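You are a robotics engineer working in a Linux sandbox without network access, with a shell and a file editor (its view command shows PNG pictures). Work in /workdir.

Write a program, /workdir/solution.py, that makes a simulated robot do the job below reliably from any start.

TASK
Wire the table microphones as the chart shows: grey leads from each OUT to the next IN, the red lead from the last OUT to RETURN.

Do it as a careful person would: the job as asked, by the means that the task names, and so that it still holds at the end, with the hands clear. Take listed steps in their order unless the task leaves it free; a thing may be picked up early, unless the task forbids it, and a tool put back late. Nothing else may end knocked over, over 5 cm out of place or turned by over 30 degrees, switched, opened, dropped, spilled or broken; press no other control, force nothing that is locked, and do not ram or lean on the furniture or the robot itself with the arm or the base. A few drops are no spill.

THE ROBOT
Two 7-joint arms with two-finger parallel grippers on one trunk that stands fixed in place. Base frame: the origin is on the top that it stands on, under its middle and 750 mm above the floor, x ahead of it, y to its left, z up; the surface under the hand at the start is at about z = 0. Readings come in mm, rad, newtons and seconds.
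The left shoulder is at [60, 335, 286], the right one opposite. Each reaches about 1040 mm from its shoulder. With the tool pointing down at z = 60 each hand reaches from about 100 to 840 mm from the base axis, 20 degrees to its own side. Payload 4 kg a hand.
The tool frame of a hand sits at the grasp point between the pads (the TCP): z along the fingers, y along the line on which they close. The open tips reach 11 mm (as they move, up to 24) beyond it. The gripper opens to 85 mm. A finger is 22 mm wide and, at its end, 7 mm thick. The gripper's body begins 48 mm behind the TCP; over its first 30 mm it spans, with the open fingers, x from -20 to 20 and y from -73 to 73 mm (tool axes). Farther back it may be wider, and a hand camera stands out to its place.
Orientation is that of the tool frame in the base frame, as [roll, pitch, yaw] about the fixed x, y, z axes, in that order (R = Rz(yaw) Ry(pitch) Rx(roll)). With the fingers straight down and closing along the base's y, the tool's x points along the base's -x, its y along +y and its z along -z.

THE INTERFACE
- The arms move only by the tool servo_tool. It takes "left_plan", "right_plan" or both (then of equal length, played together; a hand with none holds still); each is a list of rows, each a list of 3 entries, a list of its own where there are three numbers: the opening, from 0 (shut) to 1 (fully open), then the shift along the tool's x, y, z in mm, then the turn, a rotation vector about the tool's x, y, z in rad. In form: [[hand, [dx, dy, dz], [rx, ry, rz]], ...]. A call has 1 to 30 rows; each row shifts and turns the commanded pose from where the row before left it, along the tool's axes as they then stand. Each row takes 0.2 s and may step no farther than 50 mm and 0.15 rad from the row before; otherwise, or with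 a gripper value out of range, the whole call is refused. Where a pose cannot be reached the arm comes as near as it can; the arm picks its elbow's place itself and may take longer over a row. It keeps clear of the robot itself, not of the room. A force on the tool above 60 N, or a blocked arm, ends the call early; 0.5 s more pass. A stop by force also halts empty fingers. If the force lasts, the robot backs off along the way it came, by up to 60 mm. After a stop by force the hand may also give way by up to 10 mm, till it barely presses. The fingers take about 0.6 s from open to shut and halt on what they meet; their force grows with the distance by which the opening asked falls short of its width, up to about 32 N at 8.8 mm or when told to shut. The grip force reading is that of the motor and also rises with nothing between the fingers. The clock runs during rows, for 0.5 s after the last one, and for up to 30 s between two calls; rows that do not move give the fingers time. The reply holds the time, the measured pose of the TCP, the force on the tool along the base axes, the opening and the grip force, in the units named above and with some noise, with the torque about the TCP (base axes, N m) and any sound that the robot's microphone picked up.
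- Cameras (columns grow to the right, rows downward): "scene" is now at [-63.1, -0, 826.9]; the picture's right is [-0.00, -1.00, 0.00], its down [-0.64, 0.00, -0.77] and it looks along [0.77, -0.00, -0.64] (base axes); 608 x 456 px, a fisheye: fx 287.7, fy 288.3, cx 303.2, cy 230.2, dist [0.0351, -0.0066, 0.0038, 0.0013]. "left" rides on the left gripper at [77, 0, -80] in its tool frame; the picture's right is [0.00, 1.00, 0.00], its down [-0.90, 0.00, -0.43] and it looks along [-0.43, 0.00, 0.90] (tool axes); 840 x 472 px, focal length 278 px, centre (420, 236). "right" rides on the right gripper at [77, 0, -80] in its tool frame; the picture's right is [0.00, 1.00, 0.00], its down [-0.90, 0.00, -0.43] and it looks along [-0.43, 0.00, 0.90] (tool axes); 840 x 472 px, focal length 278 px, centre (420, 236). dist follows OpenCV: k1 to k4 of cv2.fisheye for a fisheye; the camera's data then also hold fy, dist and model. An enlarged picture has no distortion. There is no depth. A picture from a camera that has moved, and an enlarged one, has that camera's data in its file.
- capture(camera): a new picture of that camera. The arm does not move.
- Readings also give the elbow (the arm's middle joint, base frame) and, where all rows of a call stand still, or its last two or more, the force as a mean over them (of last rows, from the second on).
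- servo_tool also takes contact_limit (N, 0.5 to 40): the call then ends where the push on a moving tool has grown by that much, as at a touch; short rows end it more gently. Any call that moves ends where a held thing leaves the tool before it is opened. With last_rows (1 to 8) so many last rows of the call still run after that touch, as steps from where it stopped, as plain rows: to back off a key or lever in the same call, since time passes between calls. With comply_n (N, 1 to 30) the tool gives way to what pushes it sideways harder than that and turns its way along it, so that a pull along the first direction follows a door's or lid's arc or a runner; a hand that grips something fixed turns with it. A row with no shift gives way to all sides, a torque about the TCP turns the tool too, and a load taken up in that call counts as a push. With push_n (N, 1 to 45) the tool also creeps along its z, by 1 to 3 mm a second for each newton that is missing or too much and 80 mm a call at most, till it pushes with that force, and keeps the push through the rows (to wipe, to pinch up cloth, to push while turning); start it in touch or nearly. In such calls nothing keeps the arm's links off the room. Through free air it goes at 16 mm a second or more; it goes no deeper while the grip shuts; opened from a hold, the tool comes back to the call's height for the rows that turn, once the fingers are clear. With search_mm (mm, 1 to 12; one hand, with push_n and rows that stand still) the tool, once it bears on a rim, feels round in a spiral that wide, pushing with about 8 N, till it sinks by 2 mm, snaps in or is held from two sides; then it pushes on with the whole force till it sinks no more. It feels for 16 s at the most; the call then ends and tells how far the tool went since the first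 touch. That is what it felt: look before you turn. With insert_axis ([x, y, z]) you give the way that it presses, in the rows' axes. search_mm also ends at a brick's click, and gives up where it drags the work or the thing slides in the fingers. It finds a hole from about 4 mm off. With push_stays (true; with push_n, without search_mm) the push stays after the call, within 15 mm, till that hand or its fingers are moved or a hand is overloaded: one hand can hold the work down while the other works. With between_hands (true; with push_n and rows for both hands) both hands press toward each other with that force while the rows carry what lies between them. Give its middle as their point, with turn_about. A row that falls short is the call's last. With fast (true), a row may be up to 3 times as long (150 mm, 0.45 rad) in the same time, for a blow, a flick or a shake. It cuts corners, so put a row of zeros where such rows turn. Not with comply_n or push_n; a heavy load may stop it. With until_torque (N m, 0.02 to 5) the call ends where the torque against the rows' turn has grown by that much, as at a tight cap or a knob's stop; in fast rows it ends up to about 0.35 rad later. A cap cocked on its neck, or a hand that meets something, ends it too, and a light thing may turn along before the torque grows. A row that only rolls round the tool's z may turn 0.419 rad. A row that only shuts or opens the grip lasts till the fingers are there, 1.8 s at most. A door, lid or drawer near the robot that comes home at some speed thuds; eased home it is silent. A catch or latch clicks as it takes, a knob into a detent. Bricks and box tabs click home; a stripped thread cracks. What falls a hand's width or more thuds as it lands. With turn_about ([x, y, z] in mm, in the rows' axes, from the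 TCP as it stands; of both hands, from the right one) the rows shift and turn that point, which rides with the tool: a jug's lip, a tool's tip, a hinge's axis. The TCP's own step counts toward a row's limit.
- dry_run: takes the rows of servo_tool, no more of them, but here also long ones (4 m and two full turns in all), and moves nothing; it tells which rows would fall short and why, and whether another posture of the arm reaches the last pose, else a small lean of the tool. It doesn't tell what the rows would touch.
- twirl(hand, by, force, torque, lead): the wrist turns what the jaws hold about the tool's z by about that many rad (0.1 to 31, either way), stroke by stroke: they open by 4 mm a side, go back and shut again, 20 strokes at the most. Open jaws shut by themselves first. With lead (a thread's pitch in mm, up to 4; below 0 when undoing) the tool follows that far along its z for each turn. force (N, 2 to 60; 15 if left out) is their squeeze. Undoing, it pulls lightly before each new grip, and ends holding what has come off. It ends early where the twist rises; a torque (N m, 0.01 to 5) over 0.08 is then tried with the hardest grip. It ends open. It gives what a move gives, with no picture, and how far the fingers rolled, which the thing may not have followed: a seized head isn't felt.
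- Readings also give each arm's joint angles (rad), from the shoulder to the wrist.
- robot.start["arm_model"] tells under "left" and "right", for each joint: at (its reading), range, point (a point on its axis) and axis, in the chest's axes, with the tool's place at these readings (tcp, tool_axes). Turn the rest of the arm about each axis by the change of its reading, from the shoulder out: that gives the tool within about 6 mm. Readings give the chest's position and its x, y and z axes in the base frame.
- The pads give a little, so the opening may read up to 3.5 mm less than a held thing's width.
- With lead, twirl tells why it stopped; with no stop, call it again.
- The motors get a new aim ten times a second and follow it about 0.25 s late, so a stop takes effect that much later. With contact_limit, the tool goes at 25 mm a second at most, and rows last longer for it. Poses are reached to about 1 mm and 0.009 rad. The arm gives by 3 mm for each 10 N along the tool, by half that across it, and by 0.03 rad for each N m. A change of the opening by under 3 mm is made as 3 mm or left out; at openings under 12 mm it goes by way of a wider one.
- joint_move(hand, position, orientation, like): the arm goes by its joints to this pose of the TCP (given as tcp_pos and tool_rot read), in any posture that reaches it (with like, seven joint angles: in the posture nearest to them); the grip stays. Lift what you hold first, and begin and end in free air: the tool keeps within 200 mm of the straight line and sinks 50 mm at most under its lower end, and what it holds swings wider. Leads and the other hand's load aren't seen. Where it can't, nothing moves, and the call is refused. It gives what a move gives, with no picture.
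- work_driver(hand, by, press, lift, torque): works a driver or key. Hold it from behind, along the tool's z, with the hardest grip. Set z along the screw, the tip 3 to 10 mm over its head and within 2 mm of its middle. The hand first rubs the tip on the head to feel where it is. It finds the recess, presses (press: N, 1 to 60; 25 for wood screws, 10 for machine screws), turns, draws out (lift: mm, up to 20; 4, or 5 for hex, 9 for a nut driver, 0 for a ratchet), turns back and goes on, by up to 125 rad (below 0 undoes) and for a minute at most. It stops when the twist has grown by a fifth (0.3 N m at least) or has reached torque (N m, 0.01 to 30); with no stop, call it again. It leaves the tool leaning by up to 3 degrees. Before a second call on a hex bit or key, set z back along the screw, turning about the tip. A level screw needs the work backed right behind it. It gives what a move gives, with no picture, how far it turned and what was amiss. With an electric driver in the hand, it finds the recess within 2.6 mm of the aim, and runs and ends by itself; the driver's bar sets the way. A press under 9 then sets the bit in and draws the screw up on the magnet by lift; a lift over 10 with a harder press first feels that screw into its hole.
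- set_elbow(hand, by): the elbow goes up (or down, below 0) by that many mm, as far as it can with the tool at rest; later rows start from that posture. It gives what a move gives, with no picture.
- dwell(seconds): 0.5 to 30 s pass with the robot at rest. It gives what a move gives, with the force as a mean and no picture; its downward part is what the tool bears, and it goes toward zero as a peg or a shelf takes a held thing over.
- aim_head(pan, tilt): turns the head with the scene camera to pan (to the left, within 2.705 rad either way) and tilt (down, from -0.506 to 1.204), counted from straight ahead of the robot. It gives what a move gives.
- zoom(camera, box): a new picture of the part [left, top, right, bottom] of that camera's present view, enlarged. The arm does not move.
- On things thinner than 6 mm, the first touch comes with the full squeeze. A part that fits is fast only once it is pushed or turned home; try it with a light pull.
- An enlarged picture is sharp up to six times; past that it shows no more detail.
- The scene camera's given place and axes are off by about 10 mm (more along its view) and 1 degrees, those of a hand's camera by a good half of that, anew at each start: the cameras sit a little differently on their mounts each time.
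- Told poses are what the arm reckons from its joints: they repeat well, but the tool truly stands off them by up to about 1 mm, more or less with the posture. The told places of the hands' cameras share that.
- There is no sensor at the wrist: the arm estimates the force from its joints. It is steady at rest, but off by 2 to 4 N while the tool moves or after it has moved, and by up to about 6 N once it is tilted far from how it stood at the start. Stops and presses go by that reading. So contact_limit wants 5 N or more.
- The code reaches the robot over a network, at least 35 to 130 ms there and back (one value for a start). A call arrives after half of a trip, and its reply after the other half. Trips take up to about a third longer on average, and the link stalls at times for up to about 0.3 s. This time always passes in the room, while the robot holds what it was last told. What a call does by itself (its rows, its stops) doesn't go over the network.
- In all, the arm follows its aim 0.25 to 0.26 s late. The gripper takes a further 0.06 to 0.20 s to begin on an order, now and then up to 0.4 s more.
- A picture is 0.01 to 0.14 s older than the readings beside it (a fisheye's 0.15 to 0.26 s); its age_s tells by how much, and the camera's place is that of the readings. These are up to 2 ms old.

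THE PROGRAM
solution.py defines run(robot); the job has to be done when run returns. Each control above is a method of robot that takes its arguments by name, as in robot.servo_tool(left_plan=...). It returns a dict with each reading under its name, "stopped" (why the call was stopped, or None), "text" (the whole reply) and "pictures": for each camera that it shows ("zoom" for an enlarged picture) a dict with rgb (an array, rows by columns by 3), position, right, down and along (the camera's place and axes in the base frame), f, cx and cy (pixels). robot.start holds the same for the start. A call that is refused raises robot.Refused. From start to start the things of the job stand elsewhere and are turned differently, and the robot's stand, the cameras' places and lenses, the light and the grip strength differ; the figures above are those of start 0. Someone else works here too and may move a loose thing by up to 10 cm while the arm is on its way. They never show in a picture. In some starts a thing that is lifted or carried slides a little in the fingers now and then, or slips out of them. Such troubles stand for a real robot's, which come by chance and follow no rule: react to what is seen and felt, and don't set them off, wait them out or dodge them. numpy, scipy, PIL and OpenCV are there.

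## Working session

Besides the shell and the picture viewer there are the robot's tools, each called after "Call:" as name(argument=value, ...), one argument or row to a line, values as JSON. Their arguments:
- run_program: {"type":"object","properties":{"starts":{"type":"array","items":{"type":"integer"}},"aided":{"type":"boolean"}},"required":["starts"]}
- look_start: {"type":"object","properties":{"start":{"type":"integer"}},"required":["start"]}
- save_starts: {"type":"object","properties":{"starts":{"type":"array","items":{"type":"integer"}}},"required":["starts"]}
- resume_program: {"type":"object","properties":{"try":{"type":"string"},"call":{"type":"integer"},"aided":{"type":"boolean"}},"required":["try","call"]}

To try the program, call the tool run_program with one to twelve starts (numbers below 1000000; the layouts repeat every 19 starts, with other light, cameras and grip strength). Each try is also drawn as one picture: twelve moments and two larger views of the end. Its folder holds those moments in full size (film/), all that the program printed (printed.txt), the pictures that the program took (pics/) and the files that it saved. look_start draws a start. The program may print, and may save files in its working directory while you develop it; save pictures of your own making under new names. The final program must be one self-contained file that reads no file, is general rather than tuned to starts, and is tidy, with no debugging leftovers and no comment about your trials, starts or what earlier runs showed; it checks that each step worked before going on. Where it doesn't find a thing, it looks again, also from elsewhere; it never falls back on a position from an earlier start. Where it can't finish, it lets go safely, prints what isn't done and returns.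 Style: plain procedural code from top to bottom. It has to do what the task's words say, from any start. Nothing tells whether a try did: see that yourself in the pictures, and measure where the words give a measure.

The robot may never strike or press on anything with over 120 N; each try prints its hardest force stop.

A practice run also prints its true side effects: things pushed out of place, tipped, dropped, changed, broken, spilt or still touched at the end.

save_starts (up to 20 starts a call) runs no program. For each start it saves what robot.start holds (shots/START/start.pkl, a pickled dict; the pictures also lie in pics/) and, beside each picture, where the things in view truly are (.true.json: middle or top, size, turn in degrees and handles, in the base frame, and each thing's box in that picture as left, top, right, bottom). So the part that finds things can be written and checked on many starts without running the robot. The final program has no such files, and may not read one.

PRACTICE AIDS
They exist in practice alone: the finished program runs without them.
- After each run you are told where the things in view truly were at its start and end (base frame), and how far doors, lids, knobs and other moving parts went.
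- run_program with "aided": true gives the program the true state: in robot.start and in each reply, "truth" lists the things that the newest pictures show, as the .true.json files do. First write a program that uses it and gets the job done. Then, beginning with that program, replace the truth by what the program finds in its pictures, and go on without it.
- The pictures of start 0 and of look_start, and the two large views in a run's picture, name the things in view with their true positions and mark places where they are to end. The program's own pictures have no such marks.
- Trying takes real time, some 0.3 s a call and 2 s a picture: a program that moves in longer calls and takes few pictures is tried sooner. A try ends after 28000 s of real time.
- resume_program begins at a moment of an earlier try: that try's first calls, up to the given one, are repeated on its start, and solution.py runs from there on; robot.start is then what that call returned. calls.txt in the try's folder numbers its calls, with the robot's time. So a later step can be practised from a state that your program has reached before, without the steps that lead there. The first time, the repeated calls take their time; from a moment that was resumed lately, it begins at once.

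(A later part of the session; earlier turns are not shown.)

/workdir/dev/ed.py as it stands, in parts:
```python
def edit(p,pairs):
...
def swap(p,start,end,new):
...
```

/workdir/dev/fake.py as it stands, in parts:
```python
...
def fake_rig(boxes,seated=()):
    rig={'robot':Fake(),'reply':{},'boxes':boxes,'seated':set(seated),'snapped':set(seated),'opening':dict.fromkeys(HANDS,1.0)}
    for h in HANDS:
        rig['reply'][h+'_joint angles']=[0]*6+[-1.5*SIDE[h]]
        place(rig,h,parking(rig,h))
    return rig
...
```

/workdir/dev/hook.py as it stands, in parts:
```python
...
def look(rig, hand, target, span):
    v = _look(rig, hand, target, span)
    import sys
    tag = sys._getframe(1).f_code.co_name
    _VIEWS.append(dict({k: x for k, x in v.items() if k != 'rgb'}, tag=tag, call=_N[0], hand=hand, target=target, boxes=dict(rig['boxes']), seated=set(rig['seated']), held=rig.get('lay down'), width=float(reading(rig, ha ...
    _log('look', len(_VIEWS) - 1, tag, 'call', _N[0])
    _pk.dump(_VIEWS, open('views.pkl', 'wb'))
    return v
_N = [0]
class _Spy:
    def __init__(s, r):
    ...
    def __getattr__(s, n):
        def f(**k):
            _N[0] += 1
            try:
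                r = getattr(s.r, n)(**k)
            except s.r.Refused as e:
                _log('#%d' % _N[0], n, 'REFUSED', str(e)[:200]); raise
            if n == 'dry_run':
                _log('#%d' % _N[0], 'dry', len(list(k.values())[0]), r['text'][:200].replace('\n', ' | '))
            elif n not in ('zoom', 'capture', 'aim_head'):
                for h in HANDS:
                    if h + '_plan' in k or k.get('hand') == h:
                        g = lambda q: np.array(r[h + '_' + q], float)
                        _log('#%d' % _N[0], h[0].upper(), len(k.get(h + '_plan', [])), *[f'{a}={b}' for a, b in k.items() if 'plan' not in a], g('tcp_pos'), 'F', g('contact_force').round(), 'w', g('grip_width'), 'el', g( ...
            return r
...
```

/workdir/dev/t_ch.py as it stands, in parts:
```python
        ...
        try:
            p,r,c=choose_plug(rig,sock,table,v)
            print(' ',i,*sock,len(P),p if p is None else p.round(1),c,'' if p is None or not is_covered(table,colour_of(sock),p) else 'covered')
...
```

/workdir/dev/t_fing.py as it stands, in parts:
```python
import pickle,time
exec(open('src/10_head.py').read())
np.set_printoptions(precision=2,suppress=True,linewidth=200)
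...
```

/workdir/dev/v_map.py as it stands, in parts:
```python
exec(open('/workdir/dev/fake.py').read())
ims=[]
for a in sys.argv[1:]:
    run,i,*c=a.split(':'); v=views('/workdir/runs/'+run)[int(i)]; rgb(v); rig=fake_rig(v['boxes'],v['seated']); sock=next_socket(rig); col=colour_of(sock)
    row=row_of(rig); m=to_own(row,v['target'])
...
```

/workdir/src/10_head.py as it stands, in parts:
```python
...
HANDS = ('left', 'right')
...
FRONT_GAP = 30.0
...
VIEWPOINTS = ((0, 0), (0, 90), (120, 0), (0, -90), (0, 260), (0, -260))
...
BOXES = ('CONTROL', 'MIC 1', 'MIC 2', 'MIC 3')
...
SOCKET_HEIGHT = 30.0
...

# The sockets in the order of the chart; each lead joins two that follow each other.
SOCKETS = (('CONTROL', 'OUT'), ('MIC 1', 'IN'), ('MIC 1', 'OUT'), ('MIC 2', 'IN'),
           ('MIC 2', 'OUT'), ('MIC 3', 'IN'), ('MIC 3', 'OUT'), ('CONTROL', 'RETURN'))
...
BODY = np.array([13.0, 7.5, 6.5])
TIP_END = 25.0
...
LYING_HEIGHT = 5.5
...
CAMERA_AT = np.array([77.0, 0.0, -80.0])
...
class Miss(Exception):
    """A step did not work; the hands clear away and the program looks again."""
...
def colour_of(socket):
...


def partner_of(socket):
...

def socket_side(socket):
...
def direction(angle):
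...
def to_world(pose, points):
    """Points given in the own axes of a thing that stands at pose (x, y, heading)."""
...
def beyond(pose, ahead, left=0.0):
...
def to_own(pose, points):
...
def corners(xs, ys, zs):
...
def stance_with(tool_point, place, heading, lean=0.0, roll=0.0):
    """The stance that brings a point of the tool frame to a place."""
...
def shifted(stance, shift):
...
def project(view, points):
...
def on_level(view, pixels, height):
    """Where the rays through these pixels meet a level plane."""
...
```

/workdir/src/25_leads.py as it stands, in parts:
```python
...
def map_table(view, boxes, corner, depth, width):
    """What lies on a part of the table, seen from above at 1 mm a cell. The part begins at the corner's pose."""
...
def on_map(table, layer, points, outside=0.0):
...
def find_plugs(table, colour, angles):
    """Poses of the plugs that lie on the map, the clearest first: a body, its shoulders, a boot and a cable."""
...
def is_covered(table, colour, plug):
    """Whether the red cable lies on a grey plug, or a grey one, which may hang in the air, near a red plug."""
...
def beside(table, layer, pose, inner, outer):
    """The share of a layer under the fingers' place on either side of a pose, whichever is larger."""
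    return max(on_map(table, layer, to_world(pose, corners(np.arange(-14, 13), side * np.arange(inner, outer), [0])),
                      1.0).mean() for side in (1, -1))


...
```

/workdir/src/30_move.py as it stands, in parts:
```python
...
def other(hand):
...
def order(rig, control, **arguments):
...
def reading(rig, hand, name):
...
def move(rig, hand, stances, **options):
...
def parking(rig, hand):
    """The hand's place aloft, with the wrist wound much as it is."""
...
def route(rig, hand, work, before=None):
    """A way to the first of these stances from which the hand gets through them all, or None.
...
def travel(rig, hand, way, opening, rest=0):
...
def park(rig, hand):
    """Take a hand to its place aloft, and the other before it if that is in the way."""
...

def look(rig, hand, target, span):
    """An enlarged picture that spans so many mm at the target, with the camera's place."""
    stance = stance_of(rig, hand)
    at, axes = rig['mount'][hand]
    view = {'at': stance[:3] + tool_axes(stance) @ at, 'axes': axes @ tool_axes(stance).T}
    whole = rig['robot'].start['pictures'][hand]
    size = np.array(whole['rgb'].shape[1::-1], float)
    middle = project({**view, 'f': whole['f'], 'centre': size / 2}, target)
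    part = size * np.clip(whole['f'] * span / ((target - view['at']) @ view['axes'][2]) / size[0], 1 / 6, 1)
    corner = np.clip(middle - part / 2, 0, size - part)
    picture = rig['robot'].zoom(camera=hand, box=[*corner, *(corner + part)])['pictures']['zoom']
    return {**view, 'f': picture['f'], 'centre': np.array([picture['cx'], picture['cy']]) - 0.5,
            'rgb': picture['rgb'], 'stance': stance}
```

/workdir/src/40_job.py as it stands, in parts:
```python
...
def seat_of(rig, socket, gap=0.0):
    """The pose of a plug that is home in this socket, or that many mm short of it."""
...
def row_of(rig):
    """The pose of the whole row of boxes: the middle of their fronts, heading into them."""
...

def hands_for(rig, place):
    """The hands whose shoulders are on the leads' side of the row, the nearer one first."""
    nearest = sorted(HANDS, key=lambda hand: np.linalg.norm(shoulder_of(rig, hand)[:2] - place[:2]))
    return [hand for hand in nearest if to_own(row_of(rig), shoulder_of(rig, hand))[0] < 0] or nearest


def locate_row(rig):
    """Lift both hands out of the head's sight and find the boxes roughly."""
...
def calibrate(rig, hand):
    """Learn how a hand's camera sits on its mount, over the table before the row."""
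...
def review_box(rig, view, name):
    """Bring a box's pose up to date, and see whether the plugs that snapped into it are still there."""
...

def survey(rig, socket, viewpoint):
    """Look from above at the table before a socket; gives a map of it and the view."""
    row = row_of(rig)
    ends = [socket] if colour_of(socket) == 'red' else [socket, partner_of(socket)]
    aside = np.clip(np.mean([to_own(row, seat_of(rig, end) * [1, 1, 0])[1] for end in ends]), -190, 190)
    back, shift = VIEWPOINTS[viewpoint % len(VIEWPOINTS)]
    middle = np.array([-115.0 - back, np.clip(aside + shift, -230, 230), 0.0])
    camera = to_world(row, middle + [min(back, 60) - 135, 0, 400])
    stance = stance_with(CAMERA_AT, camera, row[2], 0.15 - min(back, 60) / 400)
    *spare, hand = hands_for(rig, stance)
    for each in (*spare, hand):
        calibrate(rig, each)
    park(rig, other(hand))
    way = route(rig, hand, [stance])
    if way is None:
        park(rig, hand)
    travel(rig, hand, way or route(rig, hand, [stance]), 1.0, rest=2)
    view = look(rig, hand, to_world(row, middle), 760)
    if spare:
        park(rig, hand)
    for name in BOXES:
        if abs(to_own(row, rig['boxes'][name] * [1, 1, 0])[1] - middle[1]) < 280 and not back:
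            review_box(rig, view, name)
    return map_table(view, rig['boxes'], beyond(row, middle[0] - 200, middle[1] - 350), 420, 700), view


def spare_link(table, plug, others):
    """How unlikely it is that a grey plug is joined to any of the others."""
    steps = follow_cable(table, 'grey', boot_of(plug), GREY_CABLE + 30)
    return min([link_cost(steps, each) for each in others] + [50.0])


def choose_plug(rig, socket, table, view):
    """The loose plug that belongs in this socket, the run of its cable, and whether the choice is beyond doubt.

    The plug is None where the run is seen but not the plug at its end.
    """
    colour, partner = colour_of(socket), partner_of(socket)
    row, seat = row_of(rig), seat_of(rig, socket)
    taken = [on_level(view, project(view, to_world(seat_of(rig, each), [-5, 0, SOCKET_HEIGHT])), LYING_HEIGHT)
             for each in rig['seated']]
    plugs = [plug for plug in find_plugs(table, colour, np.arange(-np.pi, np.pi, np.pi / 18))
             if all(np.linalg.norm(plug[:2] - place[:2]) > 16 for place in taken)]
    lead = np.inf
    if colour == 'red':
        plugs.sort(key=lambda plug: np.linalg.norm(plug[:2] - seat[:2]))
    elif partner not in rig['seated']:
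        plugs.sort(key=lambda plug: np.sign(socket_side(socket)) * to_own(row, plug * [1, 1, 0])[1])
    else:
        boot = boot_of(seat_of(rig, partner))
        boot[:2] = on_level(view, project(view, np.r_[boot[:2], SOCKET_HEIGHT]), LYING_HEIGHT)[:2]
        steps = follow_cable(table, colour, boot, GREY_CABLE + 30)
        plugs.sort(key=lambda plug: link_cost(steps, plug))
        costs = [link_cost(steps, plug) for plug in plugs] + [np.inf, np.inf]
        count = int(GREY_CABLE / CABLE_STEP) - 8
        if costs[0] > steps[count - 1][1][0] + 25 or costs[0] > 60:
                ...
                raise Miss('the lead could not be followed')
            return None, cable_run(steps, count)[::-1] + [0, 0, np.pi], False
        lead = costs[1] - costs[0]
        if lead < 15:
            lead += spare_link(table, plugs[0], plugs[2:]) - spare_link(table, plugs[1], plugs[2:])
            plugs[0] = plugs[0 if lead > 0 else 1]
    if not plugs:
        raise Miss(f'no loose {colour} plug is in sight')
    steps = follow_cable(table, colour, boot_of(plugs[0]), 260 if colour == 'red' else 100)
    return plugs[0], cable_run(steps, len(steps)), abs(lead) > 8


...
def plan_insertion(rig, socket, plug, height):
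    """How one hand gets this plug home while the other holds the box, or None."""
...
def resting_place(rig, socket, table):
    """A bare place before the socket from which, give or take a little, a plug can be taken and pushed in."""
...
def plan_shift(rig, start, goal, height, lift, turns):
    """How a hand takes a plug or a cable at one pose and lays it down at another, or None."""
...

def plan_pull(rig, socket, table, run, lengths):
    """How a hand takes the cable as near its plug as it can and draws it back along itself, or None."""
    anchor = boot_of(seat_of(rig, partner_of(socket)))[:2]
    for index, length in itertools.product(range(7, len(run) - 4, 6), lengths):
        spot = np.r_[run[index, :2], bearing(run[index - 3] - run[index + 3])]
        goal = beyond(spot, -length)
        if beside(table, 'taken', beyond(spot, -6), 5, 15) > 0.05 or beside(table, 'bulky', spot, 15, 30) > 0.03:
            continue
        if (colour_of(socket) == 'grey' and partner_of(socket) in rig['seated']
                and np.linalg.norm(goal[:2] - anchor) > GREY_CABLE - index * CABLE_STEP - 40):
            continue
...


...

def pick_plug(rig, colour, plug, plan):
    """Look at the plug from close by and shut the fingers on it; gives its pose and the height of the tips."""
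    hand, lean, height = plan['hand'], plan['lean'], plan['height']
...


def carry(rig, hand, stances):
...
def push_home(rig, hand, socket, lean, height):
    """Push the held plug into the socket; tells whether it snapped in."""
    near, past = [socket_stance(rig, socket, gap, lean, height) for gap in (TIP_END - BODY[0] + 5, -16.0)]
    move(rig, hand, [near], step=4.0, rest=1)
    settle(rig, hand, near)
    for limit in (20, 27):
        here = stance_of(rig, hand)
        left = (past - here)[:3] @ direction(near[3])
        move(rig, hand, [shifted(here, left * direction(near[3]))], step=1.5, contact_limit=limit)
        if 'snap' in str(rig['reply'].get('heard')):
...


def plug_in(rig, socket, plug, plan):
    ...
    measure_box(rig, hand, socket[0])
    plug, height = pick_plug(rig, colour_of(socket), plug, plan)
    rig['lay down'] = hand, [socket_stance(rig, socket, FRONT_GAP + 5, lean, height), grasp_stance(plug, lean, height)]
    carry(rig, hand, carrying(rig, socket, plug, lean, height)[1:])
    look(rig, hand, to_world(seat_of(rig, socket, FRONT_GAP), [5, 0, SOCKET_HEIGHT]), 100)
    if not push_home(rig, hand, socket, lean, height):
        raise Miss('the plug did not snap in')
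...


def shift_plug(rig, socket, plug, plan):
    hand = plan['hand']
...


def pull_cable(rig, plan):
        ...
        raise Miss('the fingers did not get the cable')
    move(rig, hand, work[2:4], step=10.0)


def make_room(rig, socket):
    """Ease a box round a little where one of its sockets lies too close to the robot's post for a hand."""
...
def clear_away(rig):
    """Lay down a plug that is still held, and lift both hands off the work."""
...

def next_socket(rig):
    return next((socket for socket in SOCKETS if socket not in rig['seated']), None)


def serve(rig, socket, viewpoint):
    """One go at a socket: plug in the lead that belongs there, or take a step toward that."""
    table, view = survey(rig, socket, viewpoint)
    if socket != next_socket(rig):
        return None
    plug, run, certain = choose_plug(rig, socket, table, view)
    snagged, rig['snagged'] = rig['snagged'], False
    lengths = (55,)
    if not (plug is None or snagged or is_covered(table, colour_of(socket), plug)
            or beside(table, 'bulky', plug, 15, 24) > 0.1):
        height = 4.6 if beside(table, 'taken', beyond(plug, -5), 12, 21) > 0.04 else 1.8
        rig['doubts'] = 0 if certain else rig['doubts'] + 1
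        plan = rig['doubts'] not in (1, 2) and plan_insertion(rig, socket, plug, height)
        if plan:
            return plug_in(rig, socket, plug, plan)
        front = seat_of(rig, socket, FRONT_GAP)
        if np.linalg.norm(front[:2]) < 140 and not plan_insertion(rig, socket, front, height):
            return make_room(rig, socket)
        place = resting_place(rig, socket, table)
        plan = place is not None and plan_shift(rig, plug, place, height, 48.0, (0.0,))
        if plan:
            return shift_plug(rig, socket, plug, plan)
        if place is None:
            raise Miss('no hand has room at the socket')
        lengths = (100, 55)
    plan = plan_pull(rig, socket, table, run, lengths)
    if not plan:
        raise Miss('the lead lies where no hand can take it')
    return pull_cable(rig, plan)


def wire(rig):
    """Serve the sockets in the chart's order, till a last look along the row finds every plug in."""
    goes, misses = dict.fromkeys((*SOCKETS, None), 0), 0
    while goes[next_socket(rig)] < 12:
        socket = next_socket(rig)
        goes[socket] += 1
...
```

```bash
cd /workdir && ls runs/023_start2/pics | head -3; python - <<'E'
import cv2,glob,numpy as np
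ims=[]
for r in ('023_start2','023_start15'):
    p=sorted(glob.glob(f'runs/{r}/pics/*_zoom.png'),key=lambda p:int(p.split('/')[-1].split('_')[0]))[0]
    ims.append(cv2.resize(cv2.imread(p),(800,600)))
cv2.imwrite('/tmp/v.png',np.hstack(ims))
E
awk '/serve \(CONTROL,RETURN\)/,0' runs/023_start2/log.txt | tail -42 | head -30 | cut -c1-210; grep -B12 "did not get through" runs/023_start17/log.txt | cut -c1-210
```

```text
000_left.json
000_left.png
000_right.json
  #339 dry 4 right hand would fall short: row 3, 4 (row 3: the arm would meet the other arm; short by 48.0 mm and 0.471 rad; no clear posture reaches the last pose from here; it does with the tool turned by [0.
> route right ([247.7 120.8 332.4 -0.01 0.15 0])
  #340 dry 3 right hand would fall short: row 3 (row 3: the arm would meet the other arm; short by 110.0 mm and 0.942 rad; no clear posture reaches the last pose from here; it does with the tool turned by [0.0,
  #341 dry 4 right hand would fall short: row 4 (row 4: the arm would meet the other arm; short by 98.0 mm and 0.157 rad; no clear posture reaches the last pose from here; it does with the tool turned by [0.0, 
  #342 dry 4 right hand would fall short: row 3, 4 (row 3: the arm would meet the other arm; short by 48.0 mm and 0.471 rad; no clear posture reaches the last pose from here; it does with the tool turned by [0.
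> clear_away
> route right ([247.7 120.8 332.4 -0.01 0.15 0])
  #343 dry 3 right hand would fall short: row 3 (row 3: the arm would meet the other arm; short by 110.0 mm and 0.942 rad; no clear posture reaches the last pose from here; it does with the tool turned by [0.0,
  #344 dry 4 right hand would fall short: row 4 (row 4: the arm would meet the other arm; short by 98.0 mm and 0.157 rad; no clear posture reaches the last pose from here; it does with the tool turned by [0.0, 
  #345 dry 4 right hand would fall short: row 3, 4 (row 3: the arm would meet the other arm; short by 48.0 mm and 0.471 rad; no clear posture reaches the last pose from here; it does with the tool turned by [0.
> route right ([247.7 120.8 332.4 -0.01 0.15 0])
  #346 dry 3 right hand would fall short: row 3 (row 3: the arm would meet the other arm; short by 110.0 mm and 0.942 rad; no clear posture reaches the last pose from here; it does with the tool turned by [0.0,
  #347 dry 4 right hand would fall short: row 4 (row 4: the arm would meet the other arm; short by 98.0 mm and 0.157 rad; no clear posture reaches the last pose from here; it does with the tool turned by [0.0, 
  #348 dry 4 right hand would fall short: row 3, 4 (row 3: the arm would meet the other arm; short by 48.0 mm and 0.471 rad; no clear posture reaches the last pose from here; it does with the tool turned by [0.
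> clear_away
> route right ([247.7 120.8 332.4 -0.01 0.15 0])
  #349 dry 3 right hand would fall short: row 3 (row 3: the arm would meet the other arm; short by 110.0 mm and 0.942 rad; no clear posture reaches the last pose from here; it does with the tool turned by [0.0,
  #350 dry 4 right hand would fall short: row 4 (row 4: the arm would meet the other arm; short by 98.0 mm and 0.157 rad; no clear posture reaches the last pose from here; it does with the tool turned by [0.0, 
  #351 dry 4 right hand would fall short: row 3, 4 (row 3: the arm would meet the other arm; short by 48.0 mm and 0.471 rad; no clear posture reaches the last pose from here; it does with the tool turned by [0.
> route right ([247.7 120.8 332.4 -0.01 0.15 0])
  #352 dry 3 right hand would fall short: row 3 (row 3: the arm would meet the other arm; short by 110.0 mm and 0.942 rad; no clear posture reaches the last pose from here; it does with the tool turned by [0.0,
  #353 dry 4 right hand would fall short: row 4 (row 4: the arm would meet the other arm; short by 98.0 mm and 0.157 rad; no clear posture reaches the last pose from here; it does with the tool turned by [0.0, 
  #354 dry 4 right hand would fall short: row 3, 4 (row 3: the arm would meet the other arm; short by 48.0 mm and 0.471 rad; no clear posture reaches the last pose from here; it does with the tool turned by [0.
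> clear_away
> route right ([247.7 120.8 332.4 -0.01 0.15 0])
  #355 dry 3 right hand would fall short: row 3 (row 3: the arm would meet the other arm; short by 110.0 mm and 0.942 rad; no clear posture reaches the last pose from here; it does with the tool turned by [0.0,
  #356 dry 4 right hand would fall short: row 4 (row 4: the arm would meet the other arm; short by 98.0 mm and 0.157 rad; no clear posture reaches the last pose from here; it does with the tool turned by [0.0, 
  #357 dry 4 right hand would fall short: row 3, 4 (row 3: the arm would meet the other arm; short by 48.0 mm and 0.471 rad; no clear posture reaches the last pose from here; it does with the tool turned by [0.
> route right ([247.7 120.8 332.4 -0.01 0.15 0])
  #358 dry 3 right hand would fall short: row 3 (row 3: the arm would meet the other arm; short by 110.0 mm and 0.942 rad; no clear posture reaches the last pose from here; it does with the tool turned by [0.0,
  > route right ([430 -260 440 1.2 0 0])
    #222 dry 1 every row is in reach
  < route ([311.3 -316.1 82.3 0.05 -0.15 0.01],[430 -260 440 1.2 0 0])
  #223 R 10 [430.8 -257.8 438.7] F [-1 0 -0] w [26.9] el [124 -300 701] q7 -2.07  
  > route left ([238.4 -241.8 332.4 0.01 0.15 0])
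    #224 dry 1 left hand would fall short: row 1 (row 1: the arm would meet the other arm; short by 37.0 mm and 0.087 rad; no clear posture reaches the last pose from here; it does with the tool turned by [-0.2
    #225 dry 2 left hand would fall short: row 2 (row 2: the arm would meet the other arm; short by 34.0 mm and 0.035 rad; no clear posture reaches the last pose from here; it does with the tool turned by [-0.2
    #226 dry 2 left hand would fall short: row 1, 2 (row 1: the arm would meet the other arm; short by 4.0 mm and 0.017 rad; no clear posture reaches the last pose from here; it does with the tool turned by [-0
  > route left ([238.4 -241.8 332.4 0.01 0.15 0])
    #227 dry 1 left hand would fall short: row 1 (row 1: the arm would meet the other arm; short by 37.0 mm and 0.087 rad; no clear posture reaches the last pose from here; it does with the tool turned by [-0.2
    #228 dry 2 left hand would fall short: row 2 (row 2: the arm would meet the other arm; short by 34.0 mm and 0.035 rad; no clear posture reaches the last pose from here; it does with the tool turned by [-0.2
    #229 dry 2 left hand would fall short: row 1, 2 (row 1: the arm would meet the other arm; short by 4.0 mm and 0.017 rad; no clear posture reaches the last pose from here; it does with the tool turned by [-0
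< serve MISS the left hand did not get through
```

View /tmp/v.png

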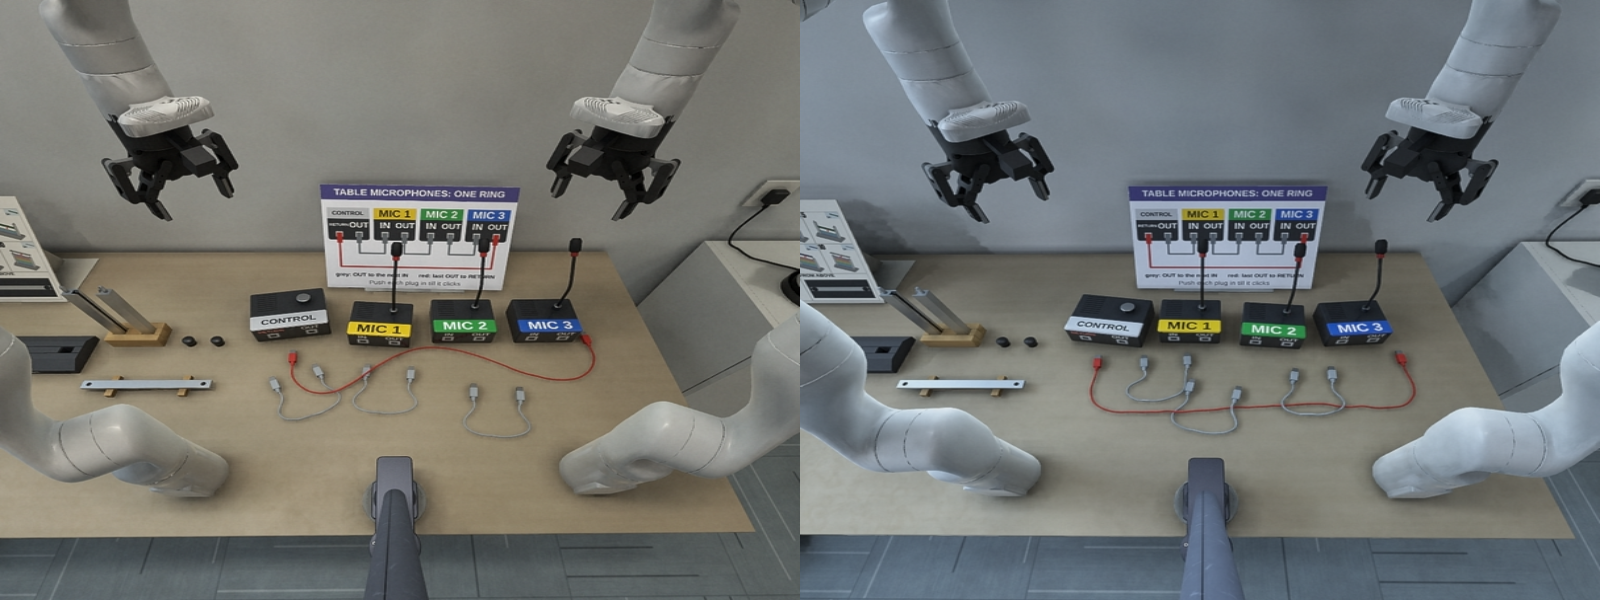

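```bash
cd /workdir && cat dev/ed.py && cat > /tmp/e.py <<'E'
exec(open('dev/ed.py').read())
edit('10_head.py',[("""# The sockets in the order of the chart; each lead joins two that follow each other.""",
"""# The sockets as the chart joins them; each lead joins two that follow each other.""")])
edit('25_leads.py',[
("""    return max(on_map(table, layer, to_world(pose, corners(np.arange(-14, 13), side * np.arange(inner, outer), [0])),
                      1.0).mean() for side in (1, -1))""",
"""    return max(on_map(table, layer, to_world(pose, corners(np.arange(-18, 8), side * np.arange(inner, outer), [0])),
                      1.0).mean() for side in (1, -1))""")])
edit('30_move.py',[
("""def look(rig, hand, target, span):""",
'''def unflip(rig, hand):
    """Give an arm its usual posture if its first joint is turned round, where it has little play."""
    joints = reading(rig, hand, 'joint angles')
    if abs(joints[0]) > 2.0:
        park(rig, hand)
        order(rig, 'joint_move', hand=hand, position=reading(rig, hand, 'tcp_pos').tolist(),
              orientation=reading(rig, hand, 'tool_rot').tolist(),
              like=[0.0, 0.2, 0.0, 1.4, 0.0, 1.5, reading(rig, hand, 'joint angles')[6]])


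def look(rig, hand, target, span):''')])
swap('40_job.py','def survey(','def spare_link(','''def survey(rig, socket, viewpoint):
    """Look from above at the table before a socket; gives a map of it and the view."""
    row = row_of(rig)
    ends = [socket] if colour_of(socket) == 'red' else [socket, partner_of(socket)]
    aside = np.clip(np.mean([along_row(rig, seat_of(rig, end)) for end in ends]), -190, 190)
    back, shift = VIEWPOINTS[viewpoint % len(VIEWPOINTS)]
    middle = np.array([-115.0 - back, np.clip(aside + shift, -230, 230), 0.0])
    camera = to_world(row, middle + [min(back, 60) - 135, 0, 400])
    stance = stance_with(CAMERA_AT, camera, row[2], 0.15 - min(back, 60) / 400)
    *spare, hand = hands_for(rig, stance)
    for each in (*spare, hand):
        calibrate(rig, each)
    park(rig, other(hand))
    homeward = direction(row[2] + np.pi / 2) * (along_row(rig, parking(rig, hand)) - middle[1])
    for share in (0.0, 0.1, 0.25, 0.45):
        way = route(rig, hand, [shifted(stance, share * homeward)])
        if way:
            break
        park(rig, hand)
    travel(rig, hand, way, 1.0, rest=2)
    view = look(rig, hand, to_world(row, middle), 760)
    if spare:
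        park(rig, hand)
    for name in BOXES:
        if abs(along_row(rig, rig['boxes'][name]) - middle[1]) < 280 and not back:
            review_box(rig, view, name)
    return map_table(view, rig['boxes'], beyond(row, middle[0] - 200, middle[1] - 350), 420, 700), view


def loose_plugs(rig, colour, table, view):
    taken = [on_level(view, project(view, to_world(seat_of(rig, each), [-5, 0, SOCKET_HEIGHT])), LYING_HEIGHT)
             for each in rig['seated']]
    return [plug for plug in find_plugs(table, colour, np.arange(-np.pi, np.pi, np.pi / 18))
            if all(np.linalg.norm(plug[:2] - place[:2]) > 16 for place in taken)]


def choose_order(rig, viewpoint):
    """The grey leads, then the red one. Grey leads that lie to the left of their sockets are begun from the right.

    So each lead is drawn to its place, not pushed, and no loose plug ends up under a seated one.
    """
    plugs = loose_plugs(rig, 'grey', *survey(rig, SOCKETS[2], viewpoint))
    if not plugs:
        raise Miss('no grey plug is in sight')
    offset = (np.mean([along_row(rig, plug) for plug in plugs])
              - np.mean([along_row(rig, seat_of(rig, socket)) for socket in SOCKETS[:6]]))
    return (SOCKETS[5::-1] if offset > 20 else SOCKETS[:6]) + SOCKETS[6:]


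''')
edit('40_job.py',[
('''def hands_for(rig, place):''','''def along_row(rig, place):
    """How far a place lies to the left of the row's middle."""
    return to_own(row_of(rig), [place[0], place[1], 0.0])[1]


def hands_for(rig, place):'''),
("def choose_plug(rig, socket, table, view):","def choose_plug(rig, socket, plugs, table, view):"),
("""    row, seat = row_of(rig), seat_of(rig, socket)
    taken = [on_level(view, project(view, to_world(seat_of(rig, each), [-5, 0, SOCKET_HEIGHT])), LYING_HEIGHT)
             for each in rig['seated']]
    plugs = [plug for plug in find_plugs(table, colour, np.arange(-np.pi, np.pi, np.pi / 18))
             if all(np.linalg.norm(plug[:2] - place[:2]) > 16 for place in taken)]
    lead = np.inf
""","""    plugs, lead = list(plugs), np.inf
"""),
("plug[:2] - seat[:2]))","plug[:2] - seat_of(rig, socket)[:2]))"),
("np.sign(socket_side(socket)) * to_own(row, plug * [1, 1, 0])[1])","np.sign(socket_side(socket)) * along_row(rig, plug))"),
("260 if colour == 'red' else 100)","260 if colour == 'red' else 140)"),
("""        if beside(table, 'taken', beyond(spot, -6), 5, 15) > 0.05 or beside(table, 'bulky', spot, 15, 30) > 0.03:""",
 """        if beside(table, 'taken', spot, 5, 15) > 0.05 or beside(table, 'bulky', spot, 15, 24) > 0.03:"""),
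("(TIP_END - BODY[0] + 5, -16.0)]","(TIP_END - BODY[0] + 5, -26.0)]"),
("for limit in (20, 27):","for limit in (20, 30):"),
("step=1.5, contact_limit=limit","step=1.6, contact_limit=limit"),
("""    look(rig, hand, to_world(seat_of(rig, socket, FRONT_GAP), [5, 0, SOCKET_HEIGHT]), 100)
""",""),
("def shift_plug(rig, socket, plug, plan):","def shift_plug(rig, colour, plug, plan):"),
("    pick_plug(rig, colour_of(socket), plug, plan)\n    carry(rig, hand, [shifted(stance_of","    pick_plug(rig, colour, plug, plan)\n    carry(rig, hand, [shifted(stance_of"),
("    move(rig, hand, work[2:4], step=10.0)\n","    move(rig, hand, work[2:4], step=10.0, contact_limit=5)\n"),
("""def plan_pull(""",'''def lies_before(rig, socket, plug):
    """Whether a loose plug would end up under the plug in this socket."""
    ahead, aside, _ = to_own(seat_of(rig, socket), plug * [1, 1, 0])
    return -60 < ahead < 13 and abs(aside) < 22


def plan_clearing(rig, socket, table, plug):
    """How a hand lays a plug that lies before the socket on a bare place near by, or None."""
    for back, aside in itertools.product((20, 55), (-50, 50)):
        place = np.r_[beyond(np.r_[plug[:2], seat_of(rig, socket)[2]], -back, aside)[:2], plug[2]]
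        if (beside(table, 'taken', place, 0, 22) < 0.05
                and not any(lies_before(rig, each, place) for each in rig['seated'] | {socket})):
            plan = plan_shift(rig, plug, place, 1.8, 48.0, (0.0,))
            if plan:
                return plan
    return None


def plan_pull('''),
])
s=open('src/40_job.py').read()
s=s[:s.index('def next_socket(rig):')]+'''def next_socket(rig):
    return next((socket for socket in rig['order'] if socket not in rig['seated']), None)


def serve(rig, socket, go, viewpoint):
    """One go at a socket: plug in the lead that belongs there, or take a step toward that."""
    table, view = survey(rig, socket, viewpoint)
    if socket != next_socket(rig):
        return None
    colour = colour_of(socket)
    loose = {each: loose_plugs(rig, each, table, view) for each in ('grey', 'red')}
    plug, run, certain = choose_plug(rig, socket, loose[colour], table, view)
    snagged, rig['snagged'] = rig['snagged'], False
    if plug is None or snagged or is_covered(table, colour, plug) or beside(table, 'bulky', plug, 15, 22) > 0.1:
        plan = plan_pull(rig, socket, table, run, (55, 35))
        if plan:
            return pull_cable(rig, plan)
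    if plug is None:
        raise Miss('the plug is hidden and its cable out of reach')

    for its_colour, stray in [(each, stray) for each in loose for stray in loose[each] if stray is not plug]:
        plan = go < 4 and lies_before(rig, socket, stray) and plan_clearing(rig, socket, table, stray)
        if plan:
            return shift_plug(rig, its_colour, stray, plan)

    height = 4.6 if beside(table, 'taken', plug, 12, 21) > 0.04 else 1.8
    rig['doubts'] = 0 if certain else rig['doubts'] + 1
    plan = rig['doubts'] not in (1, 2) and plan_insertion(rig, socket, plug, height)
    if plan:
        return plug_in(rig, socket, plug, plan)
    front = seat_of(rig, socket, FRONT_GAP)
    if np.linalg.norm(front[:2]) < 140 and not plan_insertion(rig, socket, front, height):
        return make_room(rig, socket)
    place = resting_place(rig, socket, table)
    if place is None:
        raise Miss('no hand has room at the socket')
    plan = plan_shift(rig, plug, place, height, 48.0, (0.0,))
    if plan:
        return shift_plug(rig, colour, plug, plan)
    plan = plan_pull(rig, socket, table, run, (100, 55, 35))
    if plan:
        return pull_cable(rig, plan)
    raise Miss('the lead lies where no hand can take it')


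def wire(rig):
    """Serve the sockets one by one, till a last look along the row finds every plug in."""
    goes, misses = dict.fromkeys((*SOCKETS, None), 0), 0
    while goes[next_socket(rig)] < 14:
        socket = next_socket(rig)
        goes[socket] += 1
        try:
            clear_away(rig)
            for hand in HANDS:
                unflip(rig, hand)
            if not rig['order']:
                rig['order'] = choose_order(rig, misses)
            elif socket:
                serve(rig, socket, goes[socket], misses)
            else:
                survey(rig, SOCKETS[0], 0)
                survey(rig, SOCKETS[5], 0)
                if next_socket(rig) is None:
                    return
            misses = 0
        except (Miss, rig['robot'].Refused) as miss:
            print(*(socket or ['Looking round']), '-', miss)
            misses += 1


def run(robot):
    rig = {'robot': robot, 'reply': robot.start, 'opening': dict.fromkeys(HANDS, 1.0), 'mount': {}, 'boxes': {},
           'order': (), 'snapped': set(), 'seated': set(), 'lay down': None, 'snagged': False, 'doubts': 0,
           'eased': dict.fromkeys(BOXES, 0)}
    try:
        rig['boxes'] = locate_row(rig)
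        wire(rig)
        clear_away(rig)
        for hand in HANDS:
            park(rig, hand)
    except (Miss, robot.Refused) as miss:
        print('Stopped -', miss)
    left = [' '.join(socket) for socket in SOCKETS if socket not in rig['seated']]
    print('Not plugged in: ' + ', '.join(left) if left else 'All eight plugs are in.')
'''
open('src/40_job.py','w').write(s)
E
python /tmp/e.py && echo "serve choose_order choose_plug plan_insertion resting_place plan_shift plan_clearing plan_pull hold_down route measure_box pick_plug push_home shift_plug pull_cable make_room clear_away is_covered find_plugs fit_box is_seated" > dev/hooked.txt
python - <<'E'
# dev hook: keep the in-hand look for diagnosis only
s=open('/workdir/dev/hook.py').read()
if 'inhand' not in s:
    s=s.replace("_N = [0]\n","""_ph = push_home
def inhand(rig, hand, socket):
    look(rig, hand, to_world(seat_of(rig, socket, FRONT_GAP), [5, 0, SOCKET_HEIGHT]), 100)
def push_home(rig, hand, socket, *a):
    inhand(rig, hand, socket)
    return _ph(rig, hand, socket, *a)
_N = [0]
""")
    s=s.replace("'q7', g('joint angles')[6],","'q', g('joint angles')[[0, 6]],").replace("held=rig.get('lay down')","order=rig['order'], held=rig.get('lay down')")
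    open('/workdir/dev/hook.py','w').write(s)
s=open('/workdir/dev/fake.py').read()
s=s.replace("'boxes':boxes,","'boxes':boxes,'order':SOCKETS,")
open('/workdir/dev/fake.py','w').write(s)
s=open('/workdir/dev/t_ch.py').read()
s=s.replace("choose_plug(rig,sock,table,v)","choose_plug(rig,sock,loose_plugs(rig,colour_of(sock),table,v),table,v)").replace("v['seated']); sock","v['seated']); rig['order']=v.get('order') or SOCKETS; sock")
open('/workdir/dev/t_ch.py','w').write(s)
s=open('/workdir/dev/v_map.py').read()
s=s.replace("v['seated']); sock","v['seated']); rig['order']=v.get('order') or SOCKETS; sock")
open('/workdir/dev/v_map.py','w').write(s)
E
./build.sh && python dev/t_ch.py 023_start13:0:5 023_start16:25
```

```text
def edit(p,pairs):
    p='/workdir/src/'+p; s=open(p).read()
    for a,b in pairs:
        assert s.count(a)==1,(s.count(a),a)
        s=s.replace(a,b)
    open(p,'w').write(s)
def swap(p,start,end,new):
    p='/workdir/src/'+p; s=open(p).read(); a=s.index(start); b=s.index(end,a); open(p,'w').write(s[:a]+new+s[b:])
1362 solution.py
023_start13
  0 CONTROL OUT 6 [729.3 -19.5  -1.5] True 
  5 MIC 1 IN 5 [587.4 -40.5   4.8] True 
023_start16
  25 MIC 2 OUT 2 [341.  -14.4  -1.5] True 
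```

Call:
run_program(
  starts=[32,35,12,18,24,26],
)

```text
start 32: the program ran to its end; ended at 483 s after 301 calls; force stops 0; side effects: none; picture: runs/025_start32/film.png
truly, at the start (base frame, mm): short grey lead middle [688.0, 66.0, 3.0]; grey plug middle [723.0, -16.0, 7.0], turned 173.0 degrees; grey plug middle [634.0, -5.0, 7.0], turned 173.0 degrees; short grey lead middle [491.0, 91.0, 3.0]; grey plug middle [550.0, 24.0, 7.0], turned -168.0 degrees; grey plug middle [462.0, 6.0, 7.0], turned -168.0 degrees; short grey lead middle [363.0, 121.0, 3.0]; grey plug middle [371.0, 32.0, 7.0], turned 155.0 degrees; grey plug middle [289.0, 69.0, 7.0], turned 156.0 degrees; long red lead middle [506.0, 185.0, 2.0]; red plug middle [820.0, 62.0, 7.0], turned 180.0 degrees; red plug middle [190.0, 65.0, 7.0], turned 180.0 degrees; yellow table microphone middle [515.0, -138.0, 126.0], turned 176.0 degrees; green table microphone middle [352.0, -141.0, 126.0], turned -176.0 degrees; wiring chart middle [564.0, -335.0, 133.0], turned -179.0 degrees; blue table microphone middle [176.0, -142.0, 126.0], turned 174.0 degrees
truly, at the end (base frame, mm): short grey lead middle [605.0, 9.0, 20.0]; grey plug middle [654.0, -87.0, 30.0], turned -169.0 degrees; grey plug middle [552.0, -47.0, 30.0], turned 177.0 degrees; short grey lead middle [430.0, 32.0, 21.0]; grey plug middle [486.0, -44.0, 30.0], turned 177.0 degrees; grey plug middle [378.0, -44.0, 30.0], turned -175.0 degrees; short grey lead middle [266.0, 26.0, 20.0]; grey plug middle [312.0, -50.0, 30.0], turned -175.0 degrees; grey plug middle [219.0, -52.0, 30.0], turned 174.0 degrees; long red lead middle [461.0, 98.0, 7.0]; red plug middle [733.0, -71.0, 30.0], turned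 -169.0 degrees; red plug middle [153.0, -44.0, 30.0], turned 174.0 degrees; wiring chart middle [564.0, -335.0, 133.0], turned -179.0 degrees; green table microphone middle [353.0, -141.0, 126.0], turned -175.0 degrees; yellow table microphone middle [514.0, -139.0, 126.0], turned 177.0 degrees
MIC 2 IN - the plug did not snap in
CONTROL RETURN - no loose red plug is in sight
CONTROL RETURN - no loose red plug is in sight
All eight plugs are in.
real 550 cpu 74

start 35: the program ran to its end; ended at 446 s after 398 calls; force stops 0; side effects: none; picture: runs/025_start35/film.png
truly, at the start (base frame, mm): short grey lead middle [571.0, 117.0, 3.0]; grey plug middle [633.0, 52.0, 7.0], turned -166.0 degrees; grey plug middle [545.0, 31.0, 7.0], turned -166.0 degrees; short grey lead middle [380.0, 91.0, 4.0]; grey plug middle [460.0, 62.0, 7.0], turned -141.0 degrees; grey plug middle [399.0, 0.0, 7.0], turned -141.0 degrees; short grey lead middle [306.0, 63.0, 4.0]; grey plug middle [337.0, -16.0, 7.0], turned 169.0 degrees; grey plug middle [248.0, -11.0, 7.0], turned 170.0 degrees; long red lead middle [523.0, 205.0, 2.0]; red plug middle [805.0, 18.0, 7.0], turned 168.0 degrees; red plug middle [190.0, 154.0, 7.0], turned 168.0 degrees; yellow table microphone middle [469.0, -132.0, 126.0], turned 172.0 degrees; green table microphone middle [303.0, -138.0, 126.0], turned 180.0 degrees; wiring chart middle [405.0, -337.0, 133.0], turned -179.0 degrees; control unit middle [664.0, -110.0, 39.0], turned -177.0 degrees
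truly, at the end (base frame, mm): short grey lead middle [571.0, 117.0, 3.0]; grey plug middle [633.0, 52.0, 7.0], turned -166.0 degrees; grey plug middle [545.0, 31.0, 7.0], turned -166.0 degrees; short grey lead middle [131.0, 99.0, 4.0]; grey plug middle [219.0, 73.0, 7.0], turned -131.0 degrees; grey plug middle [155.0, 17.0, 7.0], turned -134.0 degrees; short grey lead middle [105.0, 40.0, 13.0]; grey plug middle [135.0, 6.0, 7.0], turned -144.0 degrees; grey plug middle [155.0, -56.0, 30.0], turned 179.0 degrees; long red lead middle [523.0, 205.0, 2.0]; red plug middle [805.0, 18.0, 7.0], turned 168.0 degrees; red plug middle [190.0, 154.0, 7.0], turned 168.0 degrees; wiring chart middle [405.0, -337.0, 133.0], turned -179.0 degrees; yellow table microphone middle [469.0, -132.0, 126.0], turned 172.0 degrees; green table microphone middle [303.0, -138.0, 126.0], turned -180.0 degrees
MIC 2 OUT - the plug is hidden and its cable out of reach
MIC 2 OUT - the fingers met something on the way down
MIC 2 OUT - the fingers met something on the way down
MIC 2 OUT - the fingers met something on the way down
MIC 2 OUT - the fingers met something on the way down
MIC 2 OUT - the lead could not be followed
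MIC 2 OUT - the fingers met something on the way down
MIC 2 OUT - the fingers met something on the way down
MIC 2 OUT - the fingers met something on the way down
Not plugged in: CONTROL OUT, MIC 1 IN, MIC 1 OUT, MIC 2 IN, MIC 2 OUT, MIC 3 OUT, CONTROL RETURN
real 550 cpu 91

start 12: the program ran to its end; ended at 395 s after 239 calls; force stops 0; side effects: none; picture: runs/025_start12/film.png
truly, at the start (base frame, mm): short grey lead middle [595.0, 99.0, 3.0]; grey plug middle [664.0, 42.0, 7.0], turned -160.0 degrees; grey plug middle [579.0, 11.0, 7.0], turned -160.0 degrees; short grey lead middle [457.0, 111.0, 3.0]; grey plug middle [470.0, 22.0, 7.0], turned 158.0 degrees; grey plug middle [387.0, 56.0, 7.0], turned 158.0 degrees; short grey lead middle [290.0, 97.0, 3.0]; grey plug middle [328.0, 16.0, 7.0], turned 175.0 degrees; grey plug middle [238.0, 24.0, 7.0], turned 175.0 degrees; long red lead middle [433.0, 203.0, 2.0]; red plug middle [751.0, 91.0, 7.0], turned -178.0 degrees; red plug middle [122.0, 73.0, 7.0], turned -178.0 degrees; wiring chart middle [370.0, -339.0, 133.0], turned 179.0 degrees; yellow table microphone middle [479.0, -141.0, 126.0], turned 178.0 degrees; green table microphone middle [316.0, -141.0, 126.0], turned -174.0 degrees; control unit middle [661.0, -133.0, 39.0], turned -166.0 degrees
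truly, at the end (base frame, mm): short grey lead middle [558.0, 19.0, 20.0]; grey plug middle [605.0, -68.0, 30.0], turned -166.0 degrees; grey plug middle [516.0, -48.0, 30.0], turned 178.0 degrees; short grey lead middle [392.0, 31.0, 21.0]; grey plug middle [450.0, -45.0, 30.0], turned 178.0 degrees; grey plug middle [339.0, -44.0, 30.0], turned -174.0 degrees; short grey lead middle [227.0, 25.0, 19.0]; grey plug middle [273.0, -51.0, 30.0], turned -174.0 degrees; grey plug middle [183.0, -53.0, 30.0], turned 177.0 degrees; long red lead middle [411.0, 114.0, 7.0]; red plug middle [683.0, -49.0, 30.0], turned -166.0 degrees; red plug middle [117.0, -50.0, 30.0], turned 177.0 degrees; wiring chart middle [370.0, -339.0, 133.0], turned 179.0 degrees; yellow table microphone middle [479.0, -141.0, 126.0], turned 178.0 degrees; green table microphone middle [317.0, -142.0, 126.0], turned -174.0 degrees
All eight plugs are in.
real 457 cpu 58

start 18: the program ran to its end; ended at 405 s after 243 calls; force stops 0; side effects: none; picture: runs/025_start18/film.png
truly, at the start (base frame, mm): short grey lead middle [705.0, 126.0, 4.0]; grey plug middle [697.0, 36.0, 7.0], turned 147.0 degrees; grey plug middle [633.0, 84.0, 7.0], turned 152.0 degrees; short grey lead middle [468.0, 142.0, 4.0]; grey plug middle [544.0, 96.0, 7.0], turned -154.0 degrees; grey plug middle [461.0, 51.0, 7.0], turned -153.0 degrees; short grey lead middle [290.0, 140.0, 3.0]; grey plug middle [314.0, 54.0, 7.0], turned 166.0 degrees; grey plug middle [227.0, 76.0, 7.0], turned 166.0 degrees; long red lead middle [500.0, 163.0, 3.0]; red plug middle [796.0, 0.0, 7.0], turned 169.0 degrees; red plug middle [170.0, 86.0, 7.0], turned 172.0 degrees; wiring chart middle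 [447.0, -329.0, 133.0], turned 178.0 degrees; green table microphone middle [344.0, -124.0, 126.0], turned -178.0 degrees; yellow table microphone middle [512.0, -123.0, 126.0], turned -179.0 degrees; blue table microphone middle [192.0, -125.0, 126.0], turned 178.0 degrees
truly, at the end (base frame, mm): short grey lead middle [596.0, 37.0, 15.0]; grey plug middle [652.0, -47.0, 30.0], turned 178.0 degrees; grey plug middle [540.0, -30.0, 30.0], turned -177.0 degrees; short grey lead middle [421.0, 44.0, 14.0]; grey plug middle [474.0, -33.0, 30.0], turned -177.0 degrees; grey plug middle [373.0, -28.0, 30.0], turned -178.0 degrees; short grey lead middle [266.0, 45.0, 20.0]; grey plug middle [307.0, -31.0, 30.0], turned -178.0 degrees; grey plug middle [227.0, -32.0, 30.0], turned 179.0 degrees; long red lead middle [470.0, 68.0, 9.0]; red plug middle [732.0, -50.0, 30.0], turned 178.0 degrees; red plug middle [161.0, -31.0, 30.0], turned 179.0 degrees; wiring chart middle [447.0, -329.0, 133.0], turned 178.0 degrees; yellow table microphone middle [512.0, -125.0, 126.0], turned -177.0 degrees; green table microphone middle [344.0, -124.0, 126.0], turned -178.0 degrees
All eight plugs are in.
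real 470 cpu 54

start 24: the program ran to its end; ended at 433 s after 292 calls; force stops 0; side effects: none; picture: runs/025_start24/film.png
truly, at the start (base frame, mm): short grey lead middle [644.0, 84.0, 3.0]; grey plug middle [669.0, -2.0, 7.0], turned 166.0 degrees; grey plug middle [582.0, 19.0, 7.0], turned 166.0 degrees; short grey lead middle [426.0, 162.0, 3.0]; grey plug middle [464.0, 81.0, 7.0], turned 175.0 degrees; grey plug middle [374.0, 88.0, 7.0], turned 175.0 degrees; short grey lead middle [161.0, 95.0, 3.0]; grey plug middle [228.0, 39.0, 7.0], turned -157.0 degrees; grey plug middle [145.0, 4.0, 7.0], turned -157.0 degrees; long red lead middle [417.0, 199.0, 2.0]; red plug middle [725.0, 63.0, 7.0], turned 177.0 degrees; red plug middle [96.0, 93.0, 7.0], turned 177.0 degrees; yellow table microphone middle [456.0, -140.0, 126.0], turned -176.0 degrees; green table microphone middle [297.0, -134.0, 126.0], turned -177.0 degrees; wiring chart middle [413.0, -331.0, 133.0], turned 179.0 degrees; control unit middle [650.0, -137.0, 39.0], turned -169.0 degrees
truly, at the end (base frame, mm): short grey lead middle [535.0, 20.0, 21.0]; grey plug middle [597.0, -69.0, 30.0], turned -169.0 degrees; grey plug middle [481.0, -43.0, 30.0], turned -175.0 degrees; short grey lead middle [368.0, 33.0, 21.0]; grey plug middle [416.0, -48.0, 30.0], turned -175.0 degrees; grey plug middle [325.0, -39.0, 30.0], turned -177.0 degrees; short grey lead middle [224.0, 27.0, 20.0]; grey plug middle [260.0, -42.0, 30.0], turned -177.0 degrees; grey plug middle [176.0, -58.0, 30.0], turned 171.0 degrees; long red lead middle [408.0, 117.0, 7.0]; red plug middle [676.0, -54.0, 30.0], turned -169.0 degrees; red plug middle [111.0, -47.0, 30.0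], turned 171.0 degrees; wiring chart middle [413.0, -331.0, 133.0], turned 179.0 degrees; yellow table microphone middle [456.0, -140.0, 126.0], turned -175.0 degrees
All eight plugs are in.
real 494 cpu 67

start 26: the program ran to its end; ended at 506 s after 322 calls; force stops 0; side effects: none; picture: runs/025_start26/film.png
truly, at the start (base frame, mm): short grey lead middle [625.0, 68.0, 3.0]; grey plug middle [671.0, -9.0, 7.0], turned -179.0 degrees; grey plug middle [581.0, -10.0, 7.0], turned -179.0 degrees; short grey lead middle [415.0, 69.0, 3.0]; grey plug middle [451.0, -12.0, 7.0], turned 174.0 degrees; grey plug middle [362.0, -3.0, 7.0], turned 174.0 degrees; short grey lead middle [266.0, 154.0, 3.0]; grey plug middle [313.0, 78.0, 7.0], turned -178.0 degrees; grey plug middle [223.0, 75.0, 7.0], turned -178.0 degrees; long red lead middle [457.0, 254.0, 2.0]; red plug middle [751.0, 87.0, 7.0], turned 171.0 degrees; red plug middle [128.0, 181.0, 7.0], turned 171.0 degrees; wiring chart middle [408.0, -333.0, 133.0], turned 179.0 degrees; yellow table microphone middle [475.0, -138.0, 126.0], turned 180.0 degrees; green table microphone middle [314.0, -140.0, 126.0], turned -176.0 degrees; control unit middle [648.0, -118.0, 39.0], turned 179.0 degrees
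truly, at the end (base frame, mm): short grey lead middle [559.0, 34.0, 20.0]; grey plug middle [610.0, -41.0, 30.0], turned 179.0 degrees; grey plug middle [508.0, -43.0, 30.0], turned -180.0 degrees; short grey lead middle [389.0, 33.0, 22.0]; grey plug middle [442.0, -43.0, 30.0], turned -180.0 degrees; grey plug middle [340.0, -43.0, 30.0], turned -175.0 degrees; short grey lead middle [225.0, 19.0, 20.0]; grey plug middle [274.0, -49.0, 30.0], turned -176.0 degrees; grey plug middle [181.0, -67.0, 30.0], turned 175.0 degrees; long red lead middle [566.0, 261.0, 2.0]; red plug middle [753.0, 86.0, 7.0], turned 142.0 degrees; red plug middle [229.0, 312.0, 7.0], turned 129.0 degrees; wiring chart middle [408.0, -333.0, 133.0], turned 179.0 degrees; yellow table microphone middle [475.0, -138.0, 126.0], turned -180.0 degrees; green table microphone middle [315.0, -140.0, 126.0], turned -176.0 degrees
MIC 2 IN - the sockets of MIC 2 are not where they were
MIC 2 IN - the sockets of MIC 2 are not where they were
MIC 3 OUT - no loose red plug is in sight
MIC 3 OUT - no loose red plug is in sight
MIC 3 OUT - no loose red plug is in sight
MIC 3 OUT - no loose red plug is in sight
MIC 3 OUT - no loose red plug is in sight
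MIC 3 OUT - no loose red plug is in sight
MIC 3 OUT - no loose red plug is in sight
MIC 3 OUT - no loose red plug is in sight
MIC 3 OUT - no loose red plug is in sight
MIC 3 OUT - no loose red plug is in sight
Not plugged in: MIC 3 OUT, CONTROL RETURN
real 547 cpu 106
```

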